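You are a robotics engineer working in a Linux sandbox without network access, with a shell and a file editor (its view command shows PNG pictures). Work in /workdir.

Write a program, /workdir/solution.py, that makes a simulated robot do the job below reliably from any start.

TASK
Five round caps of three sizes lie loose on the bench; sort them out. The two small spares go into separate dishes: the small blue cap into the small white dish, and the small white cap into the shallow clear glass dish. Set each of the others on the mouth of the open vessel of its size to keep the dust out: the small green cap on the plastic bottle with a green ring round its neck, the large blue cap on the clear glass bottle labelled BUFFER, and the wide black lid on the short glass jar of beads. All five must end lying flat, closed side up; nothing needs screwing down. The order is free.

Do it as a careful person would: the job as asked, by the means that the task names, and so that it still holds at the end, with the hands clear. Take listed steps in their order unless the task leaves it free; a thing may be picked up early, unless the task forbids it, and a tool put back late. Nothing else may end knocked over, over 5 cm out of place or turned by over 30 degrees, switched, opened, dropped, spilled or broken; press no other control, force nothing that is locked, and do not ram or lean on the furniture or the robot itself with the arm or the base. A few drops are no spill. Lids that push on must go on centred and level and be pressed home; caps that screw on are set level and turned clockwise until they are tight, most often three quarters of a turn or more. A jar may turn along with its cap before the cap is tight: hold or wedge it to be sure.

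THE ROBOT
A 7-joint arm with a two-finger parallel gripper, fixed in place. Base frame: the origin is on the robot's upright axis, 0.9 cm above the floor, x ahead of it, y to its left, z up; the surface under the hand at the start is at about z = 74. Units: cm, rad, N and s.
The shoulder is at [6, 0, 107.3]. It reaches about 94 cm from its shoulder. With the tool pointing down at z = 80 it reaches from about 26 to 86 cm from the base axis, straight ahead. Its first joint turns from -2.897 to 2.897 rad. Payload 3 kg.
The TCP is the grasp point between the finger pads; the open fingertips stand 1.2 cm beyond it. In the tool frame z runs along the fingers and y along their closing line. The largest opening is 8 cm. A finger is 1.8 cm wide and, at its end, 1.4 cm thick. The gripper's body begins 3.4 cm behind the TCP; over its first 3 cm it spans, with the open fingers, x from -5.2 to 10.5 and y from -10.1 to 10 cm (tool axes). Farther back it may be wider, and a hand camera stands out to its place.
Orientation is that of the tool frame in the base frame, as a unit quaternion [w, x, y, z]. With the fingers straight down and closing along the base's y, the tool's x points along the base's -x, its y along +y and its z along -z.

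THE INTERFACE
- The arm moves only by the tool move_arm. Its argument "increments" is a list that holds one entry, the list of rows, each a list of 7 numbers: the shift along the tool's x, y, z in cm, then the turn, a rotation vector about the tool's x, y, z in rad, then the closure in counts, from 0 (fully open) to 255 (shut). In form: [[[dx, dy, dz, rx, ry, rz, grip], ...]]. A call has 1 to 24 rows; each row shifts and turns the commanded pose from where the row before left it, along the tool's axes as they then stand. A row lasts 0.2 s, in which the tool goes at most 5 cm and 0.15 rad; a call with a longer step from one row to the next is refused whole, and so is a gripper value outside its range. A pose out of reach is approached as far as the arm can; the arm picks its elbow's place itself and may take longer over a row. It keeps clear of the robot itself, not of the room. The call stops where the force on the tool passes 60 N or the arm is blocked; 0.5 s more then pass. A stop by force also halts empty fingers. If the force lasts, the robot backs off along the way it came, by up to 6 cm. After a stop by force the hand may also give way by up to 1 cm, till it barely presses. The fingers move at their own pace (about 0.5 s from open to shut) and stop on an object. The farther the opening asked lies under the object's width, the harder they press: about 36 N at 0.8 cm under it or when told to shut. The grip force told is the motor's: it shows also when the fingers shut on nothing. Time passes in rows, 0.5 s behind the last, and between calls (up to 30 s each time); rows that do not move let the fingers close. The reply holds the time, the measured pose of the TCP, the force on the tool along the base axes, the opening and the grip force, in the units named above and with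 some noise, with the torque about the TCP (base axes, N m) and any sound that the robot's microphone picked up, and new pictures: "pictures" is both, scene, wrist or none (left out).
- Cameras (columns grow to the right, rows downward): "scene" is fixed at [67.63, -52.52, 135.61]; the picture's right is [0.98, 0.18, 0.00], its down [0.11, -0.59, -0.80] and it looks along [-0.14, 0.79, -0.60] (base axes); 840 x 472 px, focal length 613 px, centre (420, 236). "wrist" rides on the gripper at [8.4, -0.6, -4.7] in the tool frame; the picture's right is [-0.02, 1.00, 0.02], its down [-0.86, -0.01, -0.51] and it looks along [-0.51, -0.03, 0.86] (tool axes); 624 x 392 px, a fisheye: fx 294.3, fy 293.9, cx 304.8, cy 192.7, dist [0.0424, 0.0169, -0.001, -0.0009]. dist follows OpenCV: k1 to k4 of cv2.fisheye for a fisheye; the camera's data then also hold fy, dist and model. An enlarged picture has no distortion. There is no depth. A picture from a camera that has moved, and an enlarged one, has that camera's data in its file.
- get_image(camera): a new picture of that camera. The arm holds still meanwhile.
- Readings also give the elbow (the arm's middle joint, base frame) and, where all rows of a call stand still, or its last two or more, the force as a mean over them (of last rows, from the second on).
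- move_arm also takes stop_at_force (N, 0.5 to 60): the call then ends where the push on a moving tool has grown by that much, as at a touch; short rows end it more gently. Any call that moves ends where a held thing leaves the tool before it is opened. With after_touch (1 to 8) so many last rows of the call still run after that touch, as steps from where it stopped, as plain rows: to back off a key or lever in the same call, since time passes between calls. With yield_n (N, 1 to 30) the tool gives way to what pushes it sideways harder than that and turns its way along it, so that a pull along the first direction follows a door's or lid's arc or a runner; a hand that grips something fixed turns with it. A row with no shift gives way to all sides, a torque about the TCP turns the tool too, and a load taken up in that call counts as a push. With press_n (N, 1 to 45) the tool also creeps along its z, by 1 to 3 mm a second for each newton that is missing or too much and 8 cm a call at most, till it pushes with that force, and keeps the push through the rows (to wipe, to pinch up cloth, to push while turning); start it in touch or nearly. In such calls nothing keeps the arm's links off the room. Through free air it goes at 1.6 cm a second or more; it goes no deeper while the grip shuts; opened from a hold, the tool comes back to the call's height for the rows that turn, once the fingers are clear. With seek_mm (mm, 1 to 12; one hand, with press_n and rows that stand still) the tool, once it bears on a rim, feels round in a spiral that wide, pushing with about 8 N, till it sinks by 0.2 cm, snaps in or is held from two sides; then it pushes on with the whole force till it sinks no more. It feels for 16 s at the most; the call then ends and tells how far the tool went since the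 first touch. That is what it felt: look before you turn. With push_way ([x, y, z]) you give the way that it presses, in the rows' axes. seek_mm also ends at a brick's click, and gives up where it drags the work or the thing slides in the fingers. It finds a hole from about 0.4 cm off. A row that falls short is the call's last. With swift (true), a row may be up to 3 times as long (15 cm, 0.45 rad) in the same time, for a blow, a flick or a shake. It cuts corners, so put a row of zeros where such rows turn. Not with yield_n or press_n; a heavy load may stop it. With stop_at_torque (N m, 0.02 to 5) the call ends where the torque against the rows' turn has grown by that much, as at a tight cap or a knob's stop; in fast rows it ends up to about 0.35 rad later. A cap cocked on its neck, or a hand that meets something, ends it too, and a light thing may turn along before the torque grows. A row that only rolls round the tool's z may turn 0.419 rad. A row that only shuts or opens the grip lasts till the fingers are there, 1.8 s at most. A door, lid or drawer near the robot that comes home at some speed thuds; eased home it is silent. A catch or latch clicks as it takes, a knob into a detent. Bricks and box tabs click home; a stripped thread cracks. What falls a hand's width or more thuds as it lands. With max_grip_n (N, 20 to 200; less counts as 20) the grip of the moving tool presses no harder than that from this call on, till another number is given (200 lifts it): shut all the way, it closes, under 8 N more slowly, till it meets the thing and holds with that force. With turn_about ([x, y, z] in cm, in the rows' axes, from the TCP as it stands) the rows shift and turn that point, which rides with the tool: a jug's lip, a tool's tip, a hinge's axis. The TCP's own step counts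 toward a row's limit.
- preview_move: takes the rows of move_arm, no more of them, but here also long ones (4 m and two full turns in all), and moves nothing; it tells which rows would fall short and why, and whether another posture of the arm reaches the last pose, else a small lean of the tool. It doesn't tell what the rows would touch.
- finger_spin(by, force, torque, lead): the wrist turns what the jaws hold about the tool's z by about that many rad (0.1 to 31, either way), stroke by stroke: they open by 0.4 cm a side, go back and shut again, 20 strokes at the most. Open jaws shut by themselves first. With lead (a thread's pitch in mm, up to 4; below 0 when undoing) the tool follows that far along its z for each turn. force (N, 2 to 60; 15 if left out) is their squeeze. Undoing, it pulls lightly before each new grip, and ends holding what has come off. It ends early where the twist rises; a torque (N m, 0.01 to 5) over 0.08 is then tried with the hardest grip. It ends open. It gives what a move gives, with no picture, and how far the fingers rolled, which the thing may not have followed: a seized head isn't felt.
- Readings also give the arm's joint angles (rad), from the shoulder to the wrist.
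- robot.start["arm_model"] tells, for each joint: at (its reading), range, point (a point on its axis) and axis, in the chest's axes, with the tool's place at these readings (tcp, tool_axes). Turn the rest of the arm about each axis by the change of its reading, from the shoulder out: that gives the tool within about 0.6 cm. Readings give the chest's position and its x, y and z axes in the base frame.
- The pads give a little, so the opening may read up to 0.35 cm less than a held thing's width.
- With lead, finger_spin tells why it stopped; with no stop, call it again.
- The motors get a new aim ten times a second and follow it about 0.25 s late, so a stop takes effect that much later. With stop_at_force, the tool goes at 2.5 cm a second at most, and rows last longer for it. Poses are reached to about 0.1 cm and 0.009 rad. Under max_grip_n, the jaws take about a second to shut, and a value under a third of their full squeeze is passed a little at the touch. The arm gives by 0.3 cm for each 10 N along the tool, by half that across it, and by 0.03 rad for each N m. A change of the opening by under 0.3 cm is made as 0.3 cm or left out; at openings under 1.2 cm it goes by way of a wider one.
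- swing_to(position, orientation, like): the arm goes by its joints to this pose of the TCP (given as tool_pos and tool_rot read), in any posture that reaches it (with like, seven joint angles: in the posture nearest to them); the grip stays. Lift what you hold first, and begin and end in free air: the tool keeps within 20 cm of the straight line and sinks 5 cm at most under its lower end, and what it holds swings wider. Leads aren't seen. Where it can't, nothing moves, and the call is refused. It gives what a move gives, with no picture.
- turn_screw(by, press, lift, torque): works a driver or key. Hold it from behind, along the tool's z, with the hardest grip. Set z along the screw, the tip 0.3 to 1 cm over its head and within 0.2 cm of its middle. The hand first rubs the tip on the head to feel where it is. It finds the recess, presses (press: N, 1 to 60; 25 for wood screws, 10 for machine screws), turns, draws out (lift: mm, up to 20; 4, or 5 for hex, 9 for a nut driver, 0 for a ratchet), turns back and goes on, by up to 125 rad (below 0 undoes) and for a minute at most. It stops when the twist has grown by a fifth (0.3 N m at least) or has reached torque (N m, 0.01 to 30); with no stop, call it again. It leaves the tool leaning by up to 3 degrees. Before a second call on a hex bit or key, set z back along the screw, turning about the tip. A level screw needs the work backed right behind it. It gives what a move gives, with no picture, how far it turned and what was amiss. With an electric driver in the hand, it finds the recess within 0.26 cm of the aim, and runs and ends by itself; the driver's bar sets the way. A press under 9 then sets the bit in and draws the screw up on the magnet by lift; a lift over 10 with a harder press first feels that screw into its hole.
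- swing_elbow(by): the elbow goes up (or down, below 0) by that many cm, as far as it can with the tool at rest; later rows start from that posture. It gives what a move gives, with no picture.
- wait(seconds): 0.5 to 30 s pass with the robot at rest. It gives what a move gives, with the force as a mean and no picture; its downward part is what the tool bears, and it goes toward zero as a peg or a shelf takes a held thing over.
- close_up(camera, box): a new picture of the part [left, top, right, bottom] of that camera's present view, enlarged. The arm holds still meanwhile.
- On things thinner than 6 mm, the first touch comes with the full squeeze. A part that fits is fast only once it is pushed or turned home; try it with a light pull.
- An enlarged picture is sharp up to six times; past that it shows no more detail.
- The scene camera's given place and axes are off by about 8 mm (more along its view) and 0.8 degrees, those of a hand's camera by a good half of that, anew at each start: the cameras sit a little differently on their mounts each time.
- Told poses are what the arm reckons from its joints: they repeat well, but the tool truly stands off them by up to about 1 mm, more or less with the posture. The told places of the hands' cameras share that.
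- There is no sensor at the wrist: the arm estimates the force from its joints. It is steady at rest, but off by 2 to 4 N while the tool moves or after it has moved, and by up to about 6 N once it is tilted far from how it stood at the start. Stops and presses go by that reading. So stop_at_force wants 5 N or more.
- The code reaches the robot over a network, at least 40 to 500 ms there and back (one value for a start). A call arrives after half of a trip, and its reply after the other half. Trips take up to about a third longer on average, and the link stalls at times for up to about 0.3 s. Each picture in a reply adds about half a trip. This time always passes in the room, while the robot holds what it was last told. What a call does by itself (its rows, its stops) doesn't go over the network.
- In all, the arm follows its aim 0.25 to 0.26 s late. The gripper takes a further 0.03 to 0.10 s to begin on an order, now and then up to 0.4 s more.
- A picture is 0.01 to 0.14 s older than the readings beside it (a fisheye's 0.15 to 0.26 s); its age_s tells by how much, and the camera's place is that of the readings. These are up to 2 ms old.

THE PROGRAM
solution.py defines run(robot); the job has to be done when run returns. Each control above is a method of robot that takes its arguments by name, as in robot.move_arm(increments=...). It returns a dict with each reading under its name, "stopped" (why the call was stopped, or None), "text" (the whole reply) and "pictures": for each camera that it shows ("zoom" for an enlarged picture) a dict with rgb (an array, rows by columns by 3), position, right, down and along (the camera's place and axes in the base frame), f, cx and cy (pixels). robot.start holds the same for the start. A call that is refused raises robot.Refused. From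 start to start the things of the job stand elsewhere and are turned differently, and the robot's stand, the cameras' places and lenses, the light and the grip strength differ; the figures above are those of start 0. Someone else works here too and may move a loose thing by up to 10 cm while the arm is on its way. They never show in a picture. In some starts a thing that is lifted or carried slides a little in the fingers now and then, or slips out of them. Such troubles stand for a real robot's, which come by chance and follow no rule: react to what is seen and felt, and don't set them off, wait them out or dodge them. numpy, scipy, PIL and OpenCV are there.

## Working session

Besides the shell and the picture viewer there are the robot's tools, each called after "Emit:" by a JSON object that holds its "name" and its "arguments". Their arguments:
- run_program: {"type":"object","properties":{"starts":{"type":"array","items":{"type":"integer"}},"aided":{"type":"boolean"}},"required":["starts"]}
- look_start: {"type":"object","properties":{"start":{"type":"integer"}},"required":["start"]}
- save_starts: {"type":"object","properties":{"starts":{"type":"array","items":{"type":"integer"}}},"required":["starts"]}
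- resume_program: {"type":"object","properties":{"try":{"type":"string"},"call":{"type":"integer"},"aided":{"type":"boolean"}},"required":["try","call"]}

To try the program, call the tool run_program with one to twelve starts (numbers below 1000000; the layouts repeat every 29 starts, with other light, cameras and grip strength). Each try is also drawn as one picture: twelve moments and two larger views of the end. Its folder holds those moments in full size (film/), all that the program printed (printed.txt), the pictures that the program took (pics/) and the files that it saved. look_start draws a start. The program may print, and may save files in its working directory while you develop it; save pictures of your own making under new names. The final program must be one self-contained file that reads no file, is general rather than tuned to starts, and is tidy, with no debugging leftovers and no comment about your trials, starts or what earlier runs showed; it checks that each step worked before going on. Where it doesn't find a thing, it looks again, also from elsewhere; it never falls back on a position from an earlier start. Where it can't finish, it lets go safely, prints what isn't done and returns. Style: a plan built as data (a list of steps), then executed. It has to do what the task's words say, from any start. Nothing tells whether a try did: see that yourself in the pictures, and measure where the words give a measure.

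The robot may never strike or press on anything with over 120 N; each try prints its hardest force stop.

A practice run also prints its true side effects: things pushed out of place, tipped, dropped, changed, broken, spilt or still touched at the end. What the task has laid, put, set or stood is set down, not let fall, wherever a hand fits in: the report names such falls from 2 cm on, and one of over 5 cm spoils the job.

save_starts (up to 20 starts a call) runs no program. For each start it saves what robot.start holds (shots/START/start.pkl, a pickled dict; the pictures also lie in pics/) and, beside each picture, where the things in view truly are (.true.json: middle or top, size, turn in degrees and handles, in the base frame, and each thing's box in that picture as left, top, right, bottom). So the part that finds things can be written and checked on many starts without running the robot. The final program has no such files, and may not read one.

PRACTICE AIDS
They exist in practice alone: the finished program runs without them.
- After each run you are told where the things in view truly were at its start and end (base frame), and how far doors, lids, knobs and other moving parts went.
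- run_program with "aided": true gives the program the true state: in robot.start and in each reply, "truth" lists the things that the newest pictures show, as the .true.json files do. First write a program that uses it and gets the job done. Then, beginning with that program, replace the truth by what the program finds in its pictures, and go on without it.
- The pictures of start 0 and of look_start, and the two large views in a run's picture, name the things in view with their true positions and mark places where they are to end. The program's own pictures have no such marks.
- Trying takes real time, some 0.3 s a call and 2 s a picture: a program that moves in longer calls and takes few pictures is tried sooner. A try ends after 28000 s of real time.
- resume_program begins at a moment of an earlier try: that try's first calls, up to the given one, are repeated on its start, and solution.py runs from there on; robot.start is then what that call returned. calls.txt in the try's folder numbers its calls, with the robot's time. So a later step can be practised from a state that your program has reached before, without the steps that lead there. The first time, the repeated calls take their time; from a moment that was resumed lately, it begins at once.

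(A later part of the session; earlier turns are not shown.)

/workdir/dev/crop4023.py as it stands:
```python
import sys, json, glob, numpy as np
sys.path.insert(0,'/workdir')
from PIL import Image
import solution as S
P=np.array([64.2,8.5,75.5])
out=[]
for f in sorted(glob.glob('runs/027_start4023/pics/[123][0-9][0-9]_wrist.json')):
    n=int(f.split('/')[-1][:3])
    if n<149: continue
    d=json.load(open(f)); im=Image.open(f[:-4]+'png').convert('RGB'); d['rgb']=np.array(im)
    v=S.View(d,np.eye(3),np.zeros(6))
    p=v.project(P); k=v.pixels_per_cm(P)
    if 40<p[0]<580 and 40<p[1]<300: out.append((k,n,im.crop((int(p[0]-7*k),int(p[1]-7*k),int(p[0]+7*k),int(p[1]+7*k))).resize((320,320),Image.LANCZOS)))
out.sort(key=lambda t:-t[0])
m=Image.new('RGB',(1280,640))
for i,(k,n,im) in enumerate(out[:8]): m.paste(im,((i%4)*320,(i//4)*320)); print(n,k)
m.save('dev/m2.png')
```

Emit:
{"name": "run_program", "arguments": {"starts": [5017,5018,5019,5020,5021,5022,5023,5024,5025,5026,5027,5028]}}

```text
start 5017: the program ran to its end; ended at 487 s after 315 calls; force stops 0; side effects: none; picture: runs/030_start5017/film.png
truly, at the start (base frame, cm): bottle cap middle [67.8, 9.5, 74.7], turned -61.0 degrees; weighing dish middle [81.9, -2.9, 75.1], turned 161.0 degrees; bottle cap middle [35.4, 42.8, 74.7], turned -63.0 degrees; petri dish middle [26.6, 51.3, 74.6], turned -19.0 degrees; bottle cap middle [42.0, 35.1, 74.7], turned -71.0 degrees; sample bottle middle [41.8, 64.8, 81.4], turned -122.0 degrees; cap middle [55.0, 31.1, 75.2], turned -64.0 degrees; lab bottle middle [60.2, 53.4, 80.3], turned -70.0 degrees; jar lid middle [59.7, 16.2, 74.7], turned -96.0 degrees; bead jar middle [73.6, 18.7, 78.3], turned -141.0 degrees
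truly, at the end (base frame, cm): bottle cap middle [81.8, -2.9, 75.1], turned -70.0 degrees; weighing dish middle [81.9, -2.9, 75.1], turned 161.0 degrees; bottle cap middle [26.6, 51.3, 75.1], turned -15.0 degrees; petri dish middle [26.6, 51.4, 74.6], turned -19.0 degrees; bottle cap middle [41.8, 65.0, 88.6], turned -53.0 degrees; sample bottle middle [41.8, 65.0, 81.4], turned -122.0 degrees; cap middle [60.3, 53.4, 86.5], turned 3.0 degrees; lab bottle middle [60.3, 53.4, 80.3], turned -70.0 degrees; jar lid middle [73.7, 18.7, 82.6], turned -95.0 degrees; bead jar middle [73.7, 18.7, 78.3], turned -141.0 degrees
truly, parts that move: stirrer plate heat dial turns from 270 (shut) to 0 (open) degrees: 270 at the start, 270 to 270 on the way, 270 at the end; stirrer plate stir dial turns from 0 (shut) to 180 (open) degrees: 0 at the start, 0 to 0 on the way, 0 at the end; lab balance tare button slides from 0 (shut) to 2 (open) mm: -0 at the start, -0 to -0 on the way, -0 at the end; lab balance side door slides from 0 (shut) to 101 (open) mm: 0 at the start, 0 to 0 on the way, 0 at the end; dial turns from 0 (shut) to 355 (open) degrees: 0 at the start, 0 to 0 on the way, 0 at the end
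All five caps are sorted.

start 5018: the program did not end by itself; ended at 108 s after 87 calls; force stops 0; side effects: none; picture: runs/030_start5018/film.png
truly, at the start (base frame, cm): bottle cap middle [62.8, 32.2, 74.0], turned -46.0 degrees; weighing dish middle [70.1, 13.3, 74.4], turned 175.0 degrees; bottle cap middle [37.2, 60.1, 74.0], turned -27.0 degrees; petri dish middle [49.9, 76.2, 73.9], turned 144.0 degrees; bottle cap middle [48.2, 51.3, 74.0], turned -40.0 degrees; sample bottle middle [27.6, 64.5, 80.6], turned -26.0 degrees; cap middle [46.8, 39.2, 74.5], turned -85.0 degrees; lab bottle middle [62.6, 69.7, 79.5], turned -171.0 degrees; jar lid middle [58.0, 40.5, 74.0], turned -56.0 degrees; bead jar middle [79.7, 22.1, 77.6], turned -166.0 degrees
truly, at the end (base frame, cm): bottle cap middle [62.8, 32.2, 74.0], turned -46.0 degrees; weighing dish middle [70.1, 13.3, 74.4], turned 175.0 degrees; bottle cap middle [37.2, 60.1, 74.0], turned -27.0 degrees; petri dish middle [49.9, 76.2, 73.9], turned 144.0 degrees; bottle cap middle [48.2, 51.3, 74.0], turned -40.0 degrees; sample bottle middle [27.6, 64.5, 80.6], turned -26.0 degrees; cap middle [46.8, 39.2, 74.5], turned -85.0 degrees; lab bottle middle [62.6, 69.7, 79.5], turned -171.0 degrees; jar lid middle [58.0, 40.5, 74.0], turned -56.0 degrees; bead jar middle [79.7, 22.1, 77.6], turned -166.0 degrees; conical flask middle [79.2, 36.2, 79.9], turned -35.0 degrees; lab beaker middle [72.5, 45.9, 77.9], turned -16.0 degrees; conical flask middle [90.0, 33.3, 79.9], turned -35.0 degrees; conical flask middle [94.4, 23.7, 79.9], turned -70.0 degrees
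truly, parts that move: top bench drawer slides from 0 (shut) to 439 (open) mm: 0 at the start, 0 to 0 on the way, 0 at the end; stirrer plate heat dial turns from 270 (shut) to 0 (open) degrees: 270 at the start, 270 to 270 on the way, 270 at the end; stirrer plate stir dial turns from 0 (shut) to 180 (open) degrees: 0 at the start, 0 to 0 on the way, 0 at the end

start 5019: the program ran to its end; ended at 468 s after 313 calls; force stops 0; side effects: none; picture: runs/030_start5019/film.png
truly, at the start (base frame, cm): bottle cap middle [58.3, -20.2, 85.0], turned -111.0 degrees; weighing dish middle [63.8, -15.0, 85.3], turned -23.0 degrees; bottle cap middle [61.6, 25.6, 85.0], turned -149.0 degrees; petri dish middle [83.4, 44.8, 84.8], turned 178.0 degrees; bottle cap middle [59.3, 19.0, 85.0], turned -117.0 degrees; sample bottle middle [70.4, 34.0, 92.4], turned 157.0 degrees; cap middle [60.4, 8.6, 85.5], turned -52.0 degrees; lab bottle middle [76.9, 10.5, 91.2], turned -109.0 degrees; jar lid middle [53.8, -7.9, 84.9], turned -100.0 degrees; bead jar middle [69.5, -4.5, 89.0], turned 151.0 degrees; conical flask middle [77.6, -19.2, 92.2], turned -86.0 degrees
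truly, at the end (base frame, cm): bottle cap middle [63.7, -14.7, 85.4], turned -52.0 degrees; weighing dish middle [63.8, -15.0, 85.3], turned -23.0 degrees; bottle cap middle [82.3, 45.9, 85.4], turned -143.0 degrees; petri dish middle [83.4, 44.8, 84.8], turned 178.0 degrees; bottle cap middle [70.4, 33.9, 100.5], turned -107.0 degrees; sample bottle middle [70.4, 33.9, 92.4], turned 157.0 degrees; cap middle [77.0, 10.4, 98.1], turned -55.0 degrees; lab bottle middle [77.0, 10.4, 91.2], turned -108.0 degrees; jar lid middle [69.5, -4.5, 93.7], turned -58.0 degrees; bead jar middle [69.5, -4.5, 89.0], turned 151.0 degrees; conical flask middle [77.6, -19.2, 92.2], turned -86.0 degrees; lab beaker middle [81.8, -4.3, 89.3], turned -53.0 degrees
truly, parts that move: top bench drawer slides from 0 (shut) to 496 (open) mm: 0 at the start, 0 to 0 on the way, 0 at the end; stirrer plate heat dial turns from 270 (shut) to 0 (open) degrees: 270 at the start, 270 to 270 on the way, 270 at the end; stirrer plate stir dial turns from 0 (shut) to 180 (open) degrees: 0 at the start, 0 to 0 on the way, 0 at the end; lab balance tare button slides from 0 (shut) to 2 (open) mm: -0 at the start, -0 to -0 on the way, -0 at the end; lab balance side door slides from 0 (shut) to 113 (open) mm: 0 at the start, 0 to 0 on the way, 0 at the end
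All five caps are sorted.

start 5020: the program ran to its end; ended at 419 s after 332 calls; force stops 0; side effects: none; picture: runs/030_start5020/film.png
truly, at the start (base frame, cm): bottle cap middle [47.7, 34.9, 75.4], turned -96.0 degrees; weighing dish middle [62.9, 32.5, 75.8], turned 124.0 degrees; bottle cap middle [25.8, 61.4, 75.4], turned -48.0 degrees; petri dish middle [22.5, 72.3, 75.4], turned 170.0 degrees; bottle cap middle [31.8, 55.2, 75.4], turned -11.0 degrees; sample bottle middle [38.9, 71.6, 82.1], turned -3.0 degrees; cap middle [36.6, 46.1, 75.9], turned 4.0 degrees; lab bottle middle [47.5, 58.5, 81.1], turned -144.0 degrees; jar lid middle [49.4, 47.6, 75.4], turned -53.0 degrees; bead jar middle [56.9, 41.6, 79.1], turned 155.0 degrees
truly, at the end (base frame, cm): bottle cap middle [62.9, 32.6, 75.8], turned -20.0 degrees; weighing dish middle [62.9, 32.5, 75.8], turned 124.0 degrees; bottle cap middle [22.5, 72.3, 75.8], turned 106.0 degrees; petri dish middle [22.4, 72.4, 75.4], turned 170.0 degrees; bottle cap middle [39.1, 71.5, 89.4], turned -14.0 degrees; sample bottle middle [39.1, 71.5, 82.1], turned -2.0 degrees; cap middle [47.6, 58.5, 87.2], turned 2.0 degrees; lab bottle middle [47.6, 58.5, 81.1], turned -144.0 degrees; jar lid middle [57.0, 41.7, 83.3], turned -64.0 degrees; bead jar middle [57.0, 41.7, 79.1], turned 155.0 degrees; conical flask middle [65.8, 54.2, 81.0], turned 13.0 degrees
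truly, parts that move: top bench drawer slides from 0 (shut) to 445 (open) mm: 0 at the start, 0 to 0 on the way, 0 at the end; stirrer plate stir dial turns from 0 (shut) to 180 (open) degrees: 0 at the start, 0 to 0 on the way, 0 at the end; stirrer plate heat dial turns from 270 (shut) to 0 (open) degrees: 270 at the start, 270 to 270 on the way, 270 at the end; left glassware cupboard door turns from 0 (shut) to 108 (open) degrees: 0 at the start, 0 to 0 on the way, 0 at the end; second bench drawer slides from 0 (shut) to 445 (open) mm: 0 at the start, 0 to 0 on the way, 0 at the end; third bench drawer slides from 0 (shut) to 445 (open) mm: 0 at the start, 0 to 0 on the way, 0 at the end
All five caps are sorted.

start 5021: the program ran to its end; ended at 897 s after 731 calls; force stops 0; side effects: none; picture: runs/030_start5021/film.png
truly, at the start (base frame, cm): bottle cap middle [58.7, -22.4, 77.2], turned -57.0 degrees; weighing dish middle [54.6, -40.8, 77.6], turned 6.0 degrees; bottle cap middle [62.1, 22.9, 77.2], turned -35.0 degrees; petri dish middle [65.8, 32.7, 77.1], turned -95.0 degrees; bottle cap middle [59.8, 13.2, 77.2], turned -76.0 degrees; sample bottle middle [79.3, 32.9, 83.9], turned 85.0 degrees; cap middle [56.6, -2.1, 77.7], turned -38.0 degrees; lab bottle middle [71.2, 2.1, 82.9], turned 169.0 degrees; jar lid middle [59.7, -10.3, 77.1], turned -54.0 degrees; bead jar middle [70.1, -7.7, 80.8], turned -70.0 degrees
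truly, at the end (base frame, cm): bottle cap middle [55.0, -41.2, 77.6], turned -71.0 degrees; weighing dish middle [54.6, -40.8, 77.6], turned 6.0 degrees; bottle cap middle [68.1, 28.1, 77.6], turned 78.0 degrees; petri dish middle [68.1, 28.2, 77.1], turned -95.0 degrees; bottle cap middle [79.3, 33.1, 91.2], turned -22.0 degrees; sample bottle middle [79.3, 33.1, 83.9], turned 85.0 degrees; cap middle [71.5, 1.9, 89.0], turned 30.0 degrees; lab bottle middle [71.5, 1.9, 82.9], turned 169.0 degrees; jar lid middle [70.1, -7.6, 85.1], turned -51.0 degrees; bead jar middle [70.1, -7.6, 80.8], turned -70.0 degrees
truly, parts that move: top bench drawer slides from 0 (shut) to 449 (open) mm: 0 at the start, 0 to 0 on the way, 0 at the end; stirrer plate heat dial turns from 270 (shut) to 0 (open) degrees: 270 at the start, 270 to 270 on the way, 270 at the end; stirrer plate stir dial turns from 0 (shut) to 180 (open) degrees: 0 at the start, 0 to 0 on the way, 0 at the end; dial turns from 0 (shut) to 355 (open) degrees: 0 at the start, 0 to 0 on the way, 0 at the end; left glassware cupboard door turns from 0 (shut) to 108 (open) degrees: 0 at the start, 0 to 0 on the way, 0 at the end; lab balance tare button slides from 0 (shut) to 2 (open) mm: -0 at the start, -0 to -0 on the way, -0 at the end; lab balance side door slides from 0 (shut) to 102 (open) mm: 0 at the start, 0 to 0 on the way, 0 at the end
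Step 'put small white cap' failed: the glass dish is no longer where it was seen
Step 'confirm large blue cap' failed: the large blue cap is not seen to lie flat and closed side up at the buffer bottle
All five caps are sorted.

start 5022: the program ran to its end; ended at 480 s after 315 calls; force stops 0; side effects: none; picture: runs/030_start5022/film.png
truly, at the start (base frame, cm): bottle cap middle [66.0, 2.2, 85.2], turned -95.0 degrees; weighing dish middle [79.0, 12.4, 85.6], turned 29.0 degrees; bottle cap middle [33.9, 30.4, 85.2], turned -49.0 degrees; petri dish middle [9.0, 56.8, 85.1], turned 156.0 degrees; bottle cap middle [42.2, 34.4, 85.2], turned -85.0 degrees; sample bottle middle [61.2, 57.0, 92.7], turned -173.0 degrees; cap middle [46.1, 18.7, 85.7], turned -88.0 degrees; lab bottle middle [50.8, 36.4, 91.5], turned 56.0 degrees; jar lid middle [61.3, 19.7, 85.2], turned 7.0 degrees; bead jar middle [71.0, 22.1, 89.3], turned 41.0 degrees
truly, at the end (base frame, cm): bottle cap middle [79.0, 12.4, 85.6], turned -89.0 degrees; weighing dish middle [79.0, 12.4, 85.6], turned 29.0 degrees; bottle cap middle [9.1, 56.8, 85.6], turned -10.0 degrees; petri dish middle [9.0, 56.8, 85.1], turned 156.0 degrees; bottle cap middle [61.1, 57.1, 100.8], turned -76.0 degrees; sample bottle middle [61.1, 57.1, 92.7], turned -174.0 degrees; cap middle [50.9, 36.4, 98.4], turned -73.0 degrees; lab bottle middle [50.9, 36.4, 91.5], turned 56.0 degrees; jar lid middle [71.0, 22.2, 94.1], turned -2.0 degrees; bead jar middle [71.0, 22.2, 89.3], turned 41.0 degrees; conical flask middle [84.6, 24.6, 92.5], turned -15.0 degrees; lab beaker middle [73.5, 36.8, 89.2], turned 9.0 degrees
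truly, parts that move: stirrer plate heat dial turns from 270 (shut) to 0 (open) degrees: 270 at the start, 270 to 270 on the way, 270 at the end; stirrer plate stir dial turns from 0 (shut) to 180 (open) degrees: 0 at the start, 0 to 0 on the way, 0 at the end; lab balance tare button slides from 0 (shut) to 2 (open) mm: -0 at the start, -0 to -0 on the way, -0 at the end; lab balance side door slides from 0 (shut) to 114 (open) mm: 0 at the start, 0 to 0 on the way, 0 at the end
All five caps are sorted.

start 5023: the program ran to its end; ended at 518 s after 347 calls; force stops 0; side effects: none; picture: runs/030_start5023/film.png
truly, at the start (base frame, cm): bottle cap middle [50.8, 30.3, 87.3], turned -76.0 degrees; weighing dish middle [71.2, 35.3, 87.7], turned -116.0 degrees; bottle cap middle [16.7, 66.4, 87.3], turned -75.0 degrees; petri dish middle [-1.2, 70.8, 87.2], turned -113.0 degrees; bottle cap middle [20.8, 56.1, 87.3], turned 14.0 degrees; sample bottle middle [32.0, 76.6, 94.9], turned -33.0 degrees; cap middle [31.7, 47.3, 87.9], turned -23.0 degrees; lab bottle middle [45.5, 59.5, 93.8], turned -59.0 degrees; jar lid middle [40.5, 38.0, 87.3], turned -36.0 degrees; bead jar middle [58.0, 47.5, 91.5], turned -131.0 degrees; lab beaker middle [57.3, 59.8, 91.2], turned -14.0 degrees
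truly, at the end (base frame, cm): bottle cap middle [71.2, 35.3, 87.7], turned -82.0 degrees; weighing dish middle [71.2, 35.3, 87.7], turned -116.0 degrees; bottle cap middle [-1.2, 70.9, 87.7], turned -57.0 degrees; petri dish middle [-1.4, 70.8, 87.2], turned -113.0 degrees; bottle cap middle [32.0, 76.5, 103.3], turned 37.0 degrees; sample bottle middle [32.0, 76.5, 94.9], turned -33.0 degrees; cap middle [45.4, 59.5, 100.8], turned -30.0 degrees; lab bottle middle [45.4, 59.5, 93.8], turned -59.0 degrees; jar lid middle [58.0, 47.5, 96.3], turned -6.0 degrees; bead jar middle [58.0, 47.5, 91.5], turned -131.0 degrees
truly, parts that move: top bench drawer slides from 0 (shut) to 510 (open) mm: 0 at the start, 0 to 0 on the way, 0 at the end; stirrer plate stir dial turns from 0 (shut) to 180 (open) degrees: 0 at the start, 0 to 0 on the way, 0 at the end; stirrer plate heat dial turns from 270 (shut) to 0 (open) degrees: 270 at the start, 270 to 270 on the way, 270 at the end; lab balance tare button slides from 0 (shut) to 2 (open) mm: -0 at the start, -0 to -0 on the way, -0 at the end
All five caps are sorted.

start 5024: the program ran to its end; ended at 417 s after 314 calls; force stops 0; side effects: none; picture: runs/030_start5024/film.png
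truly, at the start (base frame, cm): bottle cap middle [66.5, -12.4, 76.3], turned -56.0 degrees; weighing dish middle [74.6, -13.7, 76.7], turned 38.0 degrees; bottle cap middle [65.5, 26.8, 76.3], turned -48.0 degrees; petri dish middle [75.7, 53.4, 76.2], turned 138.0 degrees; bottle cap middle [62.2, 15.7, 76.3], turned -36.0 degrees; sample bottle middle [73.7, 26.8, 83.1], turned -61.0 degrees; cap middle [61.2, 5.2, 76.8], turned -120.0 degrees; lab bottle middle [88.3, 19.5, 82.0], turned 114.0 degrees; jar lid middle [72.2, -2.9, 76.3], turned -130.0 degrees; bead jar middle [82.4, 5.3, 80.0], turned 27.0 degrees
truly, at the end (base frame, cm): bottle cap middle [74.6, -13.7, 76.7], turned 70.0 degrees; weighing dish middle [74.6, -13.7, 76.7], turned 38.0 degrees; bottle cap middle [75.7, 53.4, 76.7], turned 0.0 degrees; petri dish middle [75.7, 53.4, 76.2], turned 138.0 degrees; bottle cap middle [73.8, 26.7, 90.4], turned -30.0 degrees; sample bottle middle [73.8, 26.7, 83.1], turned -61.0 degrees; cap middle [88.2, 19.6, 88.2], turned -57.0 degrees; lab bottle middle [88.2, 19.6, 82.0], turned 114.0 degrees; jar lid middle [82.3, 5.4, 84.3], turned -108.0 degrees; bead jar middle [82.3, 5.4, 80.0], turned 25.0 degrees; conical flask middle [83.5, -20.4, 82.0], turned -87.0 degrees
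truly, parts that move: top bench drawer slides from 0 (shut) to 452 (open) mm: 0 at the start, 0 to 0 on the way, 0 at the end; stirrer plate heat dial turns from 270 (shut) to 0 (open) degrees: 270 at the start, 270 to 270 on the way, 270 at the end; stirrer plate stir dial turns from 0 (shut) to 180 (open) degrees: 0 at the start, 0 to 0 on the way, 0 at the end; left glassware cupboard door turns from 0 (shut) to 108 (open) degrees: 0 at the start, 0 to 0 on the way, 0 at the end; second bench drawer slides from 0 (shut) to 452 (open) mm: 0 at the start, 0 to 0 on the way, 0 at the end; third bench drawer slides from 0 (shut) to 452 (open) mm: 0 at the start, 0 to 0 on the way, 0 at the end; lab balance tare button slides from 0 (shut) to 2 (open) mm: -0 at the start, -0 to -0 on the way, -0 at the end
All five caps are sorted.

start 5025: the program ran to its end; ended at 483 s after 348 calls; force stops 0; side effects: none; picture: runs/030_start5025/film.png
truly, at the start (base frame, cm): bottle cap middle [59.2, 24.5, 85.7], turned -67.0 degrees; weighing dish middle [74.2, 18.1, 86.1], turned -32.0 degrees; bottle cap middle [33.8, 56.7, 85.7], turned -43.0 degrees; petri dish middle [18.7, 63.6, 85.6], turned 126.0 degrees; bottle cap middle [33.0, 45.8, 85.7], turned -86.0 degrees; sample bottle middle [43.6, 58.7, 93.2], turned -82.0 degrees; cap middle [46.2, 39.3, 86.2], turned -97.0 degrees; lab bottle middle [54.6, 46.3, 92.0], turned -168.0 degrees; jar lid middle [52.6, 31.6, 85.6], turned -5.0 degrees; bead jar middle [61.2, 33.1, 89.7], turned 18.0 degrees
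truly, at the end (base frame, cm): bottle cap middle [74.8, 18.5, 86.1], turned -73.0 degrees; weighing dish middle [74.3, 18.1, 86.1], turned -32.0 degrees; bottle cap middle [18.6, 63.4, 86.1], turned -29.0 degrees; petri dish middle [18.7, 63.7, 85.6], turned 126.0 degrees; bottle cap middle [43.5, 58.8, 101.4], turned -89.0 degrees; sample bottle middle [43.5, 58.8, 93.2], turned -82.0 degrees; cap middle [54.6, 46.2, 98.9], turned -97.0 degrees; lab bottle middle [54.6, 46.2, 92.0], turned -167.0 degrees; jar lid middle [61.1, 33.0, 94.6], turned 100.0 degrees; bead jar middle [61.1, 33.0, 89.7], turned 18.0 degrees; lab beaker middle [64.6, 45.3, 90.2], turned -36.0 degrees
truly, parts that move: stirrer plate stir dial turns from 0 (shut) to 180 (open) degrees: 0 at the start, 0 to 0 on the way, 0 at the end; stirrer plate heat dial turns from 270 (shut) to 0 (open) degrees: 270 at the start, 270 to 270 on the way, 270 at the end
All five caps are sorted.

start 5026: the program ran to its end; ended at 418 s after 315 calls; force stops 0; side effects: none; picture: runs/030_start5026/film.png
truly, at the start (base frame, cm): bottle cap middle [43.3, 38.0, 77.6], turned 17.0 degrees; weighing dish middle [66.0, 30.8, 77.9], turned 123.0 degrees; bottle cap middle [18.8, 68.7, 77.6], turned -88.0 degrees; petri dish middle [15.5, 81.1, 77.5], turned -125.0 degrees; bottle cap middle [26.2, 59.6, 77.6], turned 12.0 degrees; sample bottle middle [28.5, 73.4, 84.4], turned -94.0 degrees; cap middle [35.5, 54.8, 78.1], turned -18.0 degrees; lab bottle middle [35.9, 84.4, 83.4], turned 141.0 degrees; jar lid middle [45.6, 51.9, 77.5], turned 4.0 degrees; bead jar middle [53.3, 46.9, 81.3], turned -42.0 degrees
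truly, at the end (base frame, cm): bottle cap middle [66.0, 30.8, 78.0], turned -2.0 degrees; weighing dish middle [66.0, 30.8, 77.9], turned 123.0 degrees; bottle cap middle [15.5, 81.1, 78.0], turned -43.0 degrees; petri dish middle [15.5, 81.1, 77.5], turned -125.0 degrees; bottle cap middle [28.5, 73.3, 92.0], turned 15.0 degrees; sample bottle middle [28.5, 73.3, 84.4], turned -94.0 degrees; cap middle [35.9, 84.4, 89.7], turned 36.0 degrees; lab bottle middle [35.9, 84.4, 83.4], turned 141.0 degrees; jar lid middle [53.3, 47.0, 85.7], turned -26.0 degrees; bead jar middle [53.3, 47.0, 81.3], turned -42.0 degrees; conical flask middle [66.5, 52.4, 84.1], turned -26.0 degrees
truly, parts that move: top bench drawer slides from 0 (shut) to 460 (open) mm: 0 at the start, 0 to 0 on the way, 0 at the end; stirrer plate stir dial turns from 0 (shut) to 180 (open) degrees: 0 at the start, 0 to 0 on the way, 0 at the end; left glassware cupboard door turns from 0 (shut) to 108 (open) degrees: 0 at the start, 0 to 0 on the way, 0 at the end; stirrer plate heat dial turns from 270 (shut) to 0 (open) degrees: 270 at the start, 270 to 270 on the way, 270 at the end; lab balance tare button slides from 0 (shut) to 2 (open) mm: -0 at the start, -0 to -0 on the way, -0 at the end
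All five caps are sorted.

start 5027: the program ran to its end; ended at 548 s after 339 calls; force stops 0; side effects: none; picture: runs/030_start5027/film.png
truly, at the start (base frame, cm): bottle cap middle [59.8, 46.2, 86.4], turned 44.0 degrees; weighing dish middle [69.8, 41.0, 86.8], turned 32.0 degrees; bottle cap middle [15.5, 42.7, 86.4], turned -41.0 degrees; petri dish middle [24.4, 52.1, 86.3], turned -157.0 degrees; bottle cap middle [22.4, 37.9, 86.4], turned -33.0 degrees; sample bottle middle [5.0, 78.6, 94.0], turned 165.0 degrees; cap middle [32.5, 45.3, 87.0], turned 19.0 degrees; lab bottle middle [8.5, 65.7, 92.8], turned -55.0 degrees; jar lid middle [39.7, 41.0, 86.4], turned -54.0 degrees; bead jar middle [44.3, 53.3, 90.5], turned -24.0 degrees
truly, at the end (base frame, cm): bottle cap middle [69.7, 41.0, 86.9], turned 31.0 degrees; weighing dish middle [69.8, 41.0, 86.8], turned 32.0 degrees; bottle cap middle [24.4, 52.2, 86.9], turned 61.0 degrees; petri dish middle [24.4, 52.2, 86.3], turned -157.0 degrees; bottle cap middle [5.1, 78.6, 102.3], turned 114.0 degrees; sample bottle middle [5.1, 78.6, 94.0], turned 166.0 degrees; cap middle [8.6, 65.8, 99.8], turned 4.0 degrees; lab bottle middle [8.6, 65.8, 92.8], turned -55.0 degrees; jar lid middle [44.3, 53.4, 95.4], turned -46.0 degrees; bead jar middle [44.3, 53.4, 90.5], turned -24.0 degrees
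truly, parts that move: stirrer plate heat dial turns from 270 (shut) to 0 (open) degrees: 270 at the start, 270 to 270 on the way, 270 at the end; stirrer plate stir dial turns from 0 (shut) to 180 (open) degrees: 0 at the start, 0 to 0 on the way, 0 at the end; lab balance tare button slides from 0 (shut) to 2 (open) mm: -0 at the start, -0 to -0 on the way, -0 at the end; lab balance side door slides from 0 (shut) to 115 (open) mm: 0 at the start, 0 to 0 on the way, 0 at the end
All five caps are sorted.

start 5028: the program ran to its end; ended at 2208 s after 1940 calls; force stops 0; side effects: none; picture: runs/030_start5028/film.png
truly, at the start (base frame, cm): bottle cap middle [57.6, 34.2, 76.4], turned -84.0 degrees; weighing dish middle [69.9, 24.9, 76.7], turned -21.0 degrees; bottle cap middle [23.7, 57.5, 76.4], turned -57.0 degrees; petri dish middle [15.1, 77.0, 76.3], turned 141.0 degrees; bottle cap middle [35.7, 54.7, 76.4], turned -1.0 degrees; sample bottle middle [27.1, 74.2, 83.1], turned 37.0 degrees; cap middle [38.5, 44.9, 76.9], turned -5.0 degrees; lab bottle middle [48.4, 52.4, 82.0], turned -41.0 degrees; jar lid middle [52.7, 45.0, 76.3], turned -84.0 degrees; bead jar middle [66.4, 38.3, 80.0], turned -70.0 degrees
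truly, at the end (base frame, cm): bottle cap middle [69.9, 24.9, 76.8], turned -99.0 degrees; weighing dish middle [69.9, 24.9, 76.7], turned -21.0 degrees; bottle cap middle [18.9, 56.0, 76.4], turned -80.0 degrees; petri dish middle [15.1, 77.0, 76.3], turned 141.0 degrees; bottle cap middle [27.4, 74.2, 90.3], turned 32.0 degrees; sample bottle middle [27.4, 74.2, 83.1], turned 37.0 degrees; cap middle [48.4, 52.3, 88.2], turned -7.0 degrees; lab bottle middle [48.4, 52.3, 82.0], turned -41.0 degrees; jar lid middle [66.4, 38.3, 84.3], turned -126.0 degrees; bead jar middle [66.4, 38.3, 80.0], turned -70.0 degrees; conical flask middle [66.7, 48.2, 82.9], turned 2.0 degrees
truly, parts that move: top bench drawer slides from 0 (shut) to 446 (open) mm: 0 at the start, 0 to 0 on the way, 0 at the end; stirrer plate stir dial turns from 0 (shut) to 180 (open) degrees: 0 at the start, 0 to 0 on the way, 0 at the end; stirrer plate heat dial turns from 270 (shut) to 0 (open) degrees: 270 at the start, 270 to 270 on the way, 270 at the end; dial turns from 0 (shut) to 355 (open) degrees: 0 at the start, 0 to 0 on the way, 0 at the end; left glassware cupboard door turns from 0 (shut) to 108 (open) degrees: 0 at the start, 0 to 0 on the way, 0 at the end; second bench drawer slides from 0 (shut) to 446 (open) mm: 0 at the start, 0 to 0 on the way, 0 at the end; third bench drawer slides from 0 (shut) to 446 (open) mm: 0 at the start, 0 to 0 on the way, 0 at the end; lab balance tare button slides from 0 (shut) to 2 (open) mm: -0 at the start, -0 to -0 on the way, -0 at the end
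Step 'put small white cap' failed: stopped in row 4: the held thing left the tool; the commanded pose is now the measured one
Step 'take small white cap' failed: the small white cap is not to be found
Step 'take small white cap' failed: the small white cap is not to be found
Step 'take small white cap' failed: the small white cap is not to be found
Step 'take small white cap' failed: the small white cap is not to be found
Step 'take small white cap' failed: the small white cap is not to be found
Step 'take small white cap' failed: the small white cap is not to be found
Step 'take small white cap' failed: the small white cap is not to be found
Step 'take small white cap' failed: the small white cap is not to be found
Not done: the small white cap is not on or in the glass dish
```

```bash
cd /workdir; md5sum solution.py; cat runs/030_start5018/printed.txt; tail -5 runs/030_start5018/calls.txt; ls -la --time-style=full-iso runs/030_start5018 runs/030_start5018/pics | tail -14; for s in 17 18 19 20; do ls -la --time-style=full-iso runs/030_start50$s/pics/000_wrist.png runs/030_start50$s/film.png; done; free -m; dmesg 2>/dev/null | tail -5; cat dev/rp.py; cat /sys/fs/cgroup/memory.max /sys/fs/cgroup/memory.events 2>/dev/null; df -h /workdir | tail -1
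```

```text
5f90ea870a32f2fe60a53c61473ab15d  solution.py
83 100.8 s get_image
84 101.3 s preview_move
85 105.7 s move_arm
86 106.9 s wait
87 107.3 s get_image
-rw-r--r-- 1 agent agent    274 1970-01-01 00:00:00.000000000 +0000 074_wrist.json
-rw-r--r-- 1 agent agent 329100 1970-01-01 00:00:00.000000000 +0000 074_wrist.png
-rw-r--r-- 1 agent agent    273 1970-01-01 00:00:00.000000000 +0000 079_wrist.json
-rw-r--r-- 1 agent agent 329347 1970-01-01 00:00:00.000000000 +0000 079_wrist.png
-rw-r--r-- 1 agent agent    276 1970-01-01 00:00:00.000000000 +0000 083_wrist.json
-rw-r--r-- 1 agent agent 336541 1970-01-01 00:00:00.000000000 +0000 083_wrist.png
-rw-r--r-- 1 agent agent    275 1970-01-01 00:00:00.000000000 +0000 089_wrist.json
-rw-r--r-- 1 agent agent 329561 1970-01-01 00:00:00.000000000 +0000 089_wrist.png
-rw-r--r-- 1 agent agent    272 1970-01-01 00:00:00.000000000 +0000 094_wrist.json
-rw-r--r-- 1 agent agent 330509 1970-01-01 00:00:00.000000000 +0000 094_wrist.png
-rw-r--r-- 1 agent agent    273 1970-01-01 00:00:00.000000000 +0000 099_wrist.json
-rw-r--r-- 1 agent agent 333784 1970-01-01 00:00:00.000000000 +0000 099_wrist.png
-rw-r--r-- 1 agent agent    273 1970-01-01 00:00:00.000000000 +0000 104_wrist.json
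-rw-r--r-- 1 agent agent 337414 1970-01-01 00:00:00.000000000 +0000 104_wrist.png
-rw-r--r-- 1 agent agent 1411651 1970-01-01 00:00:00.000000000 +0000 runs/030_start5017/film.png
-rw-r--r-- 1 agent agent  319134 1970-01-01 00:00:00.000000000 +0000 runs/030_start5017/pics/000_wrist.png
-rw-r--r-- 1 agent agent 1517456 1970-01-01 00:00:00.000000000 +0000 runs/030_start5018/film.png
-rw-r--r-- 1 agent agent  338847 1970-01-01 00:00:00.000000000 +0000 runs/030_start5018/pics/000_wrist.png
-rw-r--r-- 1 agent agent 1492522 1970-01-01 00:00:00.000000000 +0000 runs/030_start5019/film.png
-rw-r--r-- 1 agent agent  306346 1970-01-01 00:00:00.000000000 +0000 runs/030_start5019/pics/000_wrist.png
-rw-r--r-- 1 agent agent 1489573 1970-01-01 00:00:00.000000000 +0000 runs/030_start5020/film.png
-rw-r--r-- 1 agent agent  293996 1970-01-01 00:00:00.000000000 +0000 runs/030_start5020/pics/000_wrist.png
               total        used        free      shared  buff/cache   available
Mem:            3983         300        3755          13         101        3682
Swap:              0           0           0
# replays the first survey of an unaided try from its saved pictures
exec(open('t12.py').read().split("if __name__")[0])
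import json,pickle
def pics(d):
    for f in sorted(glob.glob(f'/workdir/runs/{d}/pics/*_wrist.json'),key=lambda f:int(f.split('/')[-1].split('_')[0]))[1:]:
        P=json.load(open(f));P['rgb']=cv2.imread(f[:-4]+'png')[...,::-1];yield P
def replay(d):
    st=pickle.load(open(f'/workdir/shots/{d.split("start")[1]}/start.pkl','rb'));r=A();r.start=st;j=Job(r);it=pics(d)
    ax=lambda P:np.array([P['right'],P['down'],P['along']],float).T
    W=st['pictures']['wrist'];p0,R0=tool_frame(st)
    def look(held=None):
        P=next(it);R=Rotation.from_matrix(ax(P)@ax(W).T@R0);p=P['position']-R.as_matrix()@(R0.T@(W['position']-p0));x,y,z,w=R.as_quat()
        j.arm.reply=dict(tool_pos=p,tool_rot=[w,x,y,z],width=8.0);return j.eye.view_of(P,None)
    j.eye.look=look;j.travel=lambda r:0;j.route=lambda *a:0;j.arm.can_follow=lambda r:True;j.free_hand=lambda:0
    return j
if __name__=='__main__':
    for d in sys.argv[1:]:
        j=replay(d);V=j.find_bench();b=j.bench;print(d,'height %.2f scale %.3f'%(b.height,b.scale),j.eye.mount);b.find(V,list(KINDS),least_score=SURE);ims=[]
        for n,k in KINDS.items():
            if n in b.things:continue
            print('missing',n)
            for l,g in b.candidates(V,k,b.height):
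                f,s=fit(g,V,doubts(aside=.5,height=.4,size=.04));print('  %.2f'%l,f.centre,'sup %.2f foot %.2f s %.3f'%(s,f.foot-b.height,f.scale/b.scale))
/dev/vda        252G  7.6G   74G  10% /
```

View /workdir/runs/030_start5028/film.png

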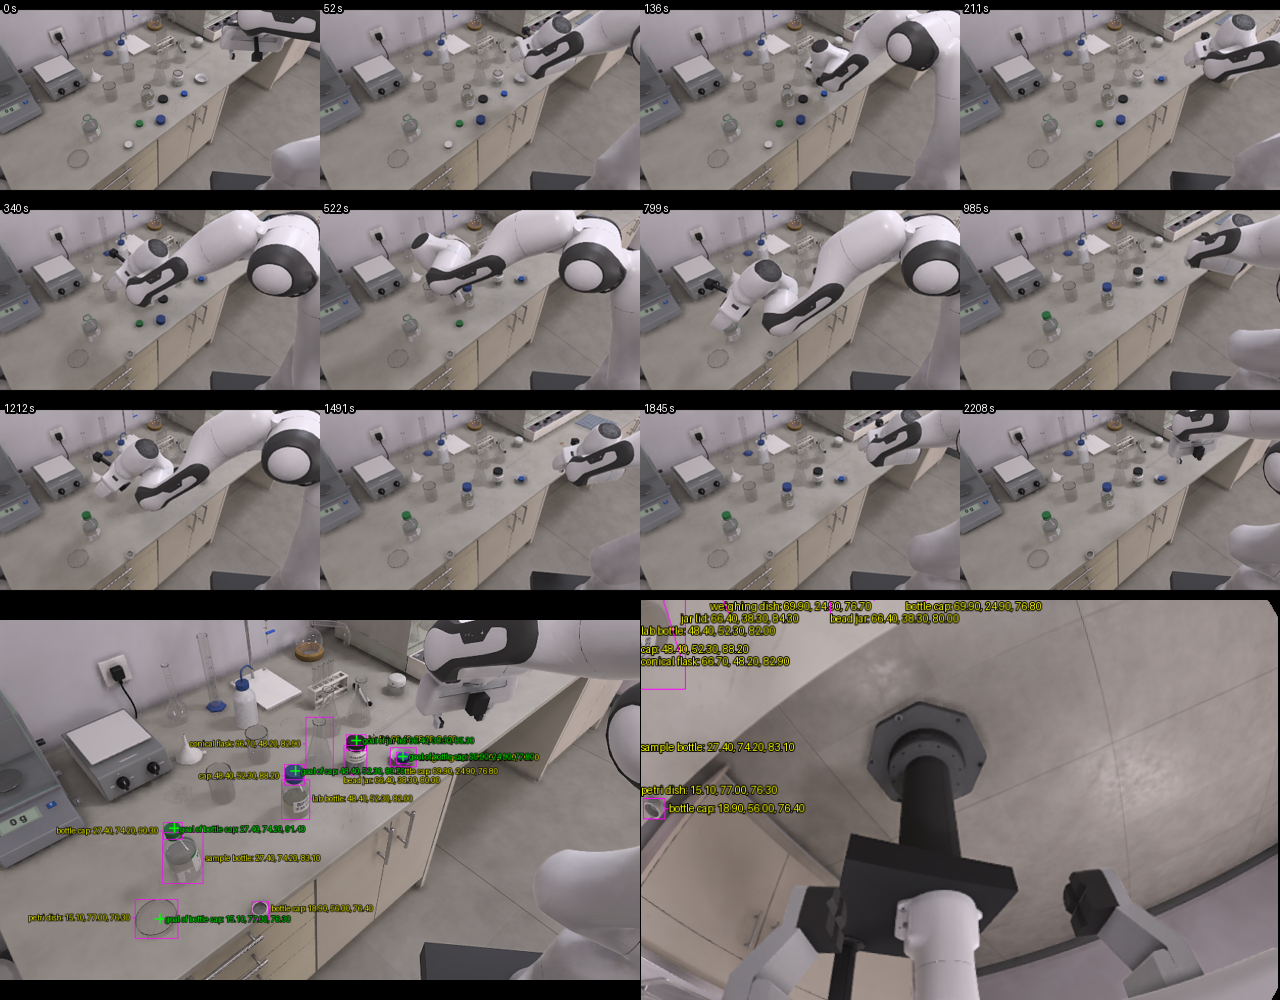

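Emit:
{"name": "save_starts", "arguments": {"starts": [5018,5028]}}

```text
shots/5018: start.pkl, pics/000_scene.true.json, pics/000_wrist.true.json
shots/5028: start.pkl, pics/000_scene.true.json, pics/000_wrist.true.json
```

View /workdir/runs/030_start5018/film.png

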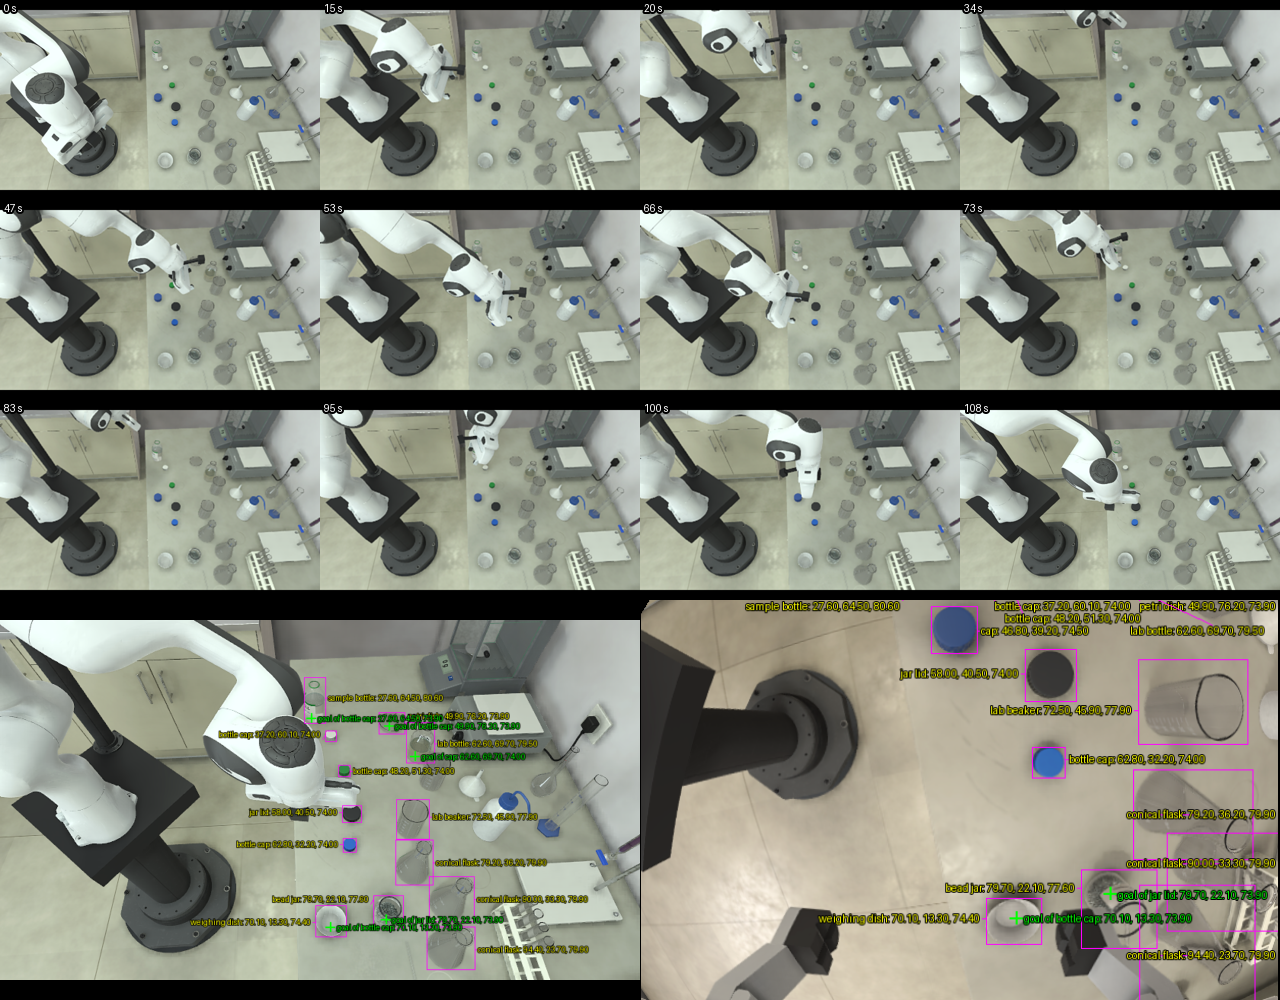

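```bash
cd /workdir && sed -e 's/P=np.array.*/P=np.array([18.9,56.0,76.8])/; s#027_start4023#030_start5028#; s/n<149/n<185/; s/7\*k/4.5*k/g' dev/crop4023.py > dev/crop5028.py && sed -i 's/out\[:8\]/out[:32:4]/' dev/crop5028.py && python3 dev/crop5028.py; rm -rf __pycache__; ls runs/030_start5028/pics | grep png | sort -n | sed -n 20,100p | tr '\n' ' '
```

```text
285 9.549887467780382
339 8.757327228281751
245 8.508055753708211
281 8.027131173487296
327 6.922446967212107
081_wrist.png 086_wrist.png 091_wrist.png 095_wrist.png 100_wrist.png 107_wrist.png 110_zoom.png 116_zoom.png 123_zoom.png 127_wrist.png 129_zoom.png 134_zoom.png 136_zoom.png 143_zoom.png 149_zoom.png 154_wrist.png 157_zoom.png 163_zoom.png 170_zoom.png 181_wrist.png 185_wrist.png 189_wrist.png 193_wrist.png 198_wrist.png 202_wrist.png 206_wrist.png 210_wrist.png 215_wrist.png 219_wrist.png 223_wrist.png 228_wrist.png 232_wrist.png 236_wrist.png 240_wrist.png 245_wrist.png 249_wrist.png 253_wrist.png 258_wrist.png 262_wrist.png 266_wrist.png 272_wrist.png 276_wrist.png 281_wrist.png 285_wrist.png 289_wrist.png 293_wrist.png 297_wrist.png 302_wrist.png 306_wrist.png 310_wrist.png 314_wrist.png 318_wrist.png 323_wrist.png 327_wrist.png 331_wrist.png 335_wrist.png 339_wrist.png 344_wrist.png 348_wrist.png 352_wrist.png 356_wrist.png 361_wrist.png 364_zoom.png 369_zoom.png 376_zoom.png 380_wrist.png 382_zoom.png 386_zoom.png 389_zoom.png 395_zoom.png 403_zoom.png 408_zoom.png 413_wrist.png 417_zoom.png 422_zoom.png 428_zoom.png 432_wrist.png 434_zoom.png 439_zoom.png 442_zoom.png 449_zoom.png 
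```

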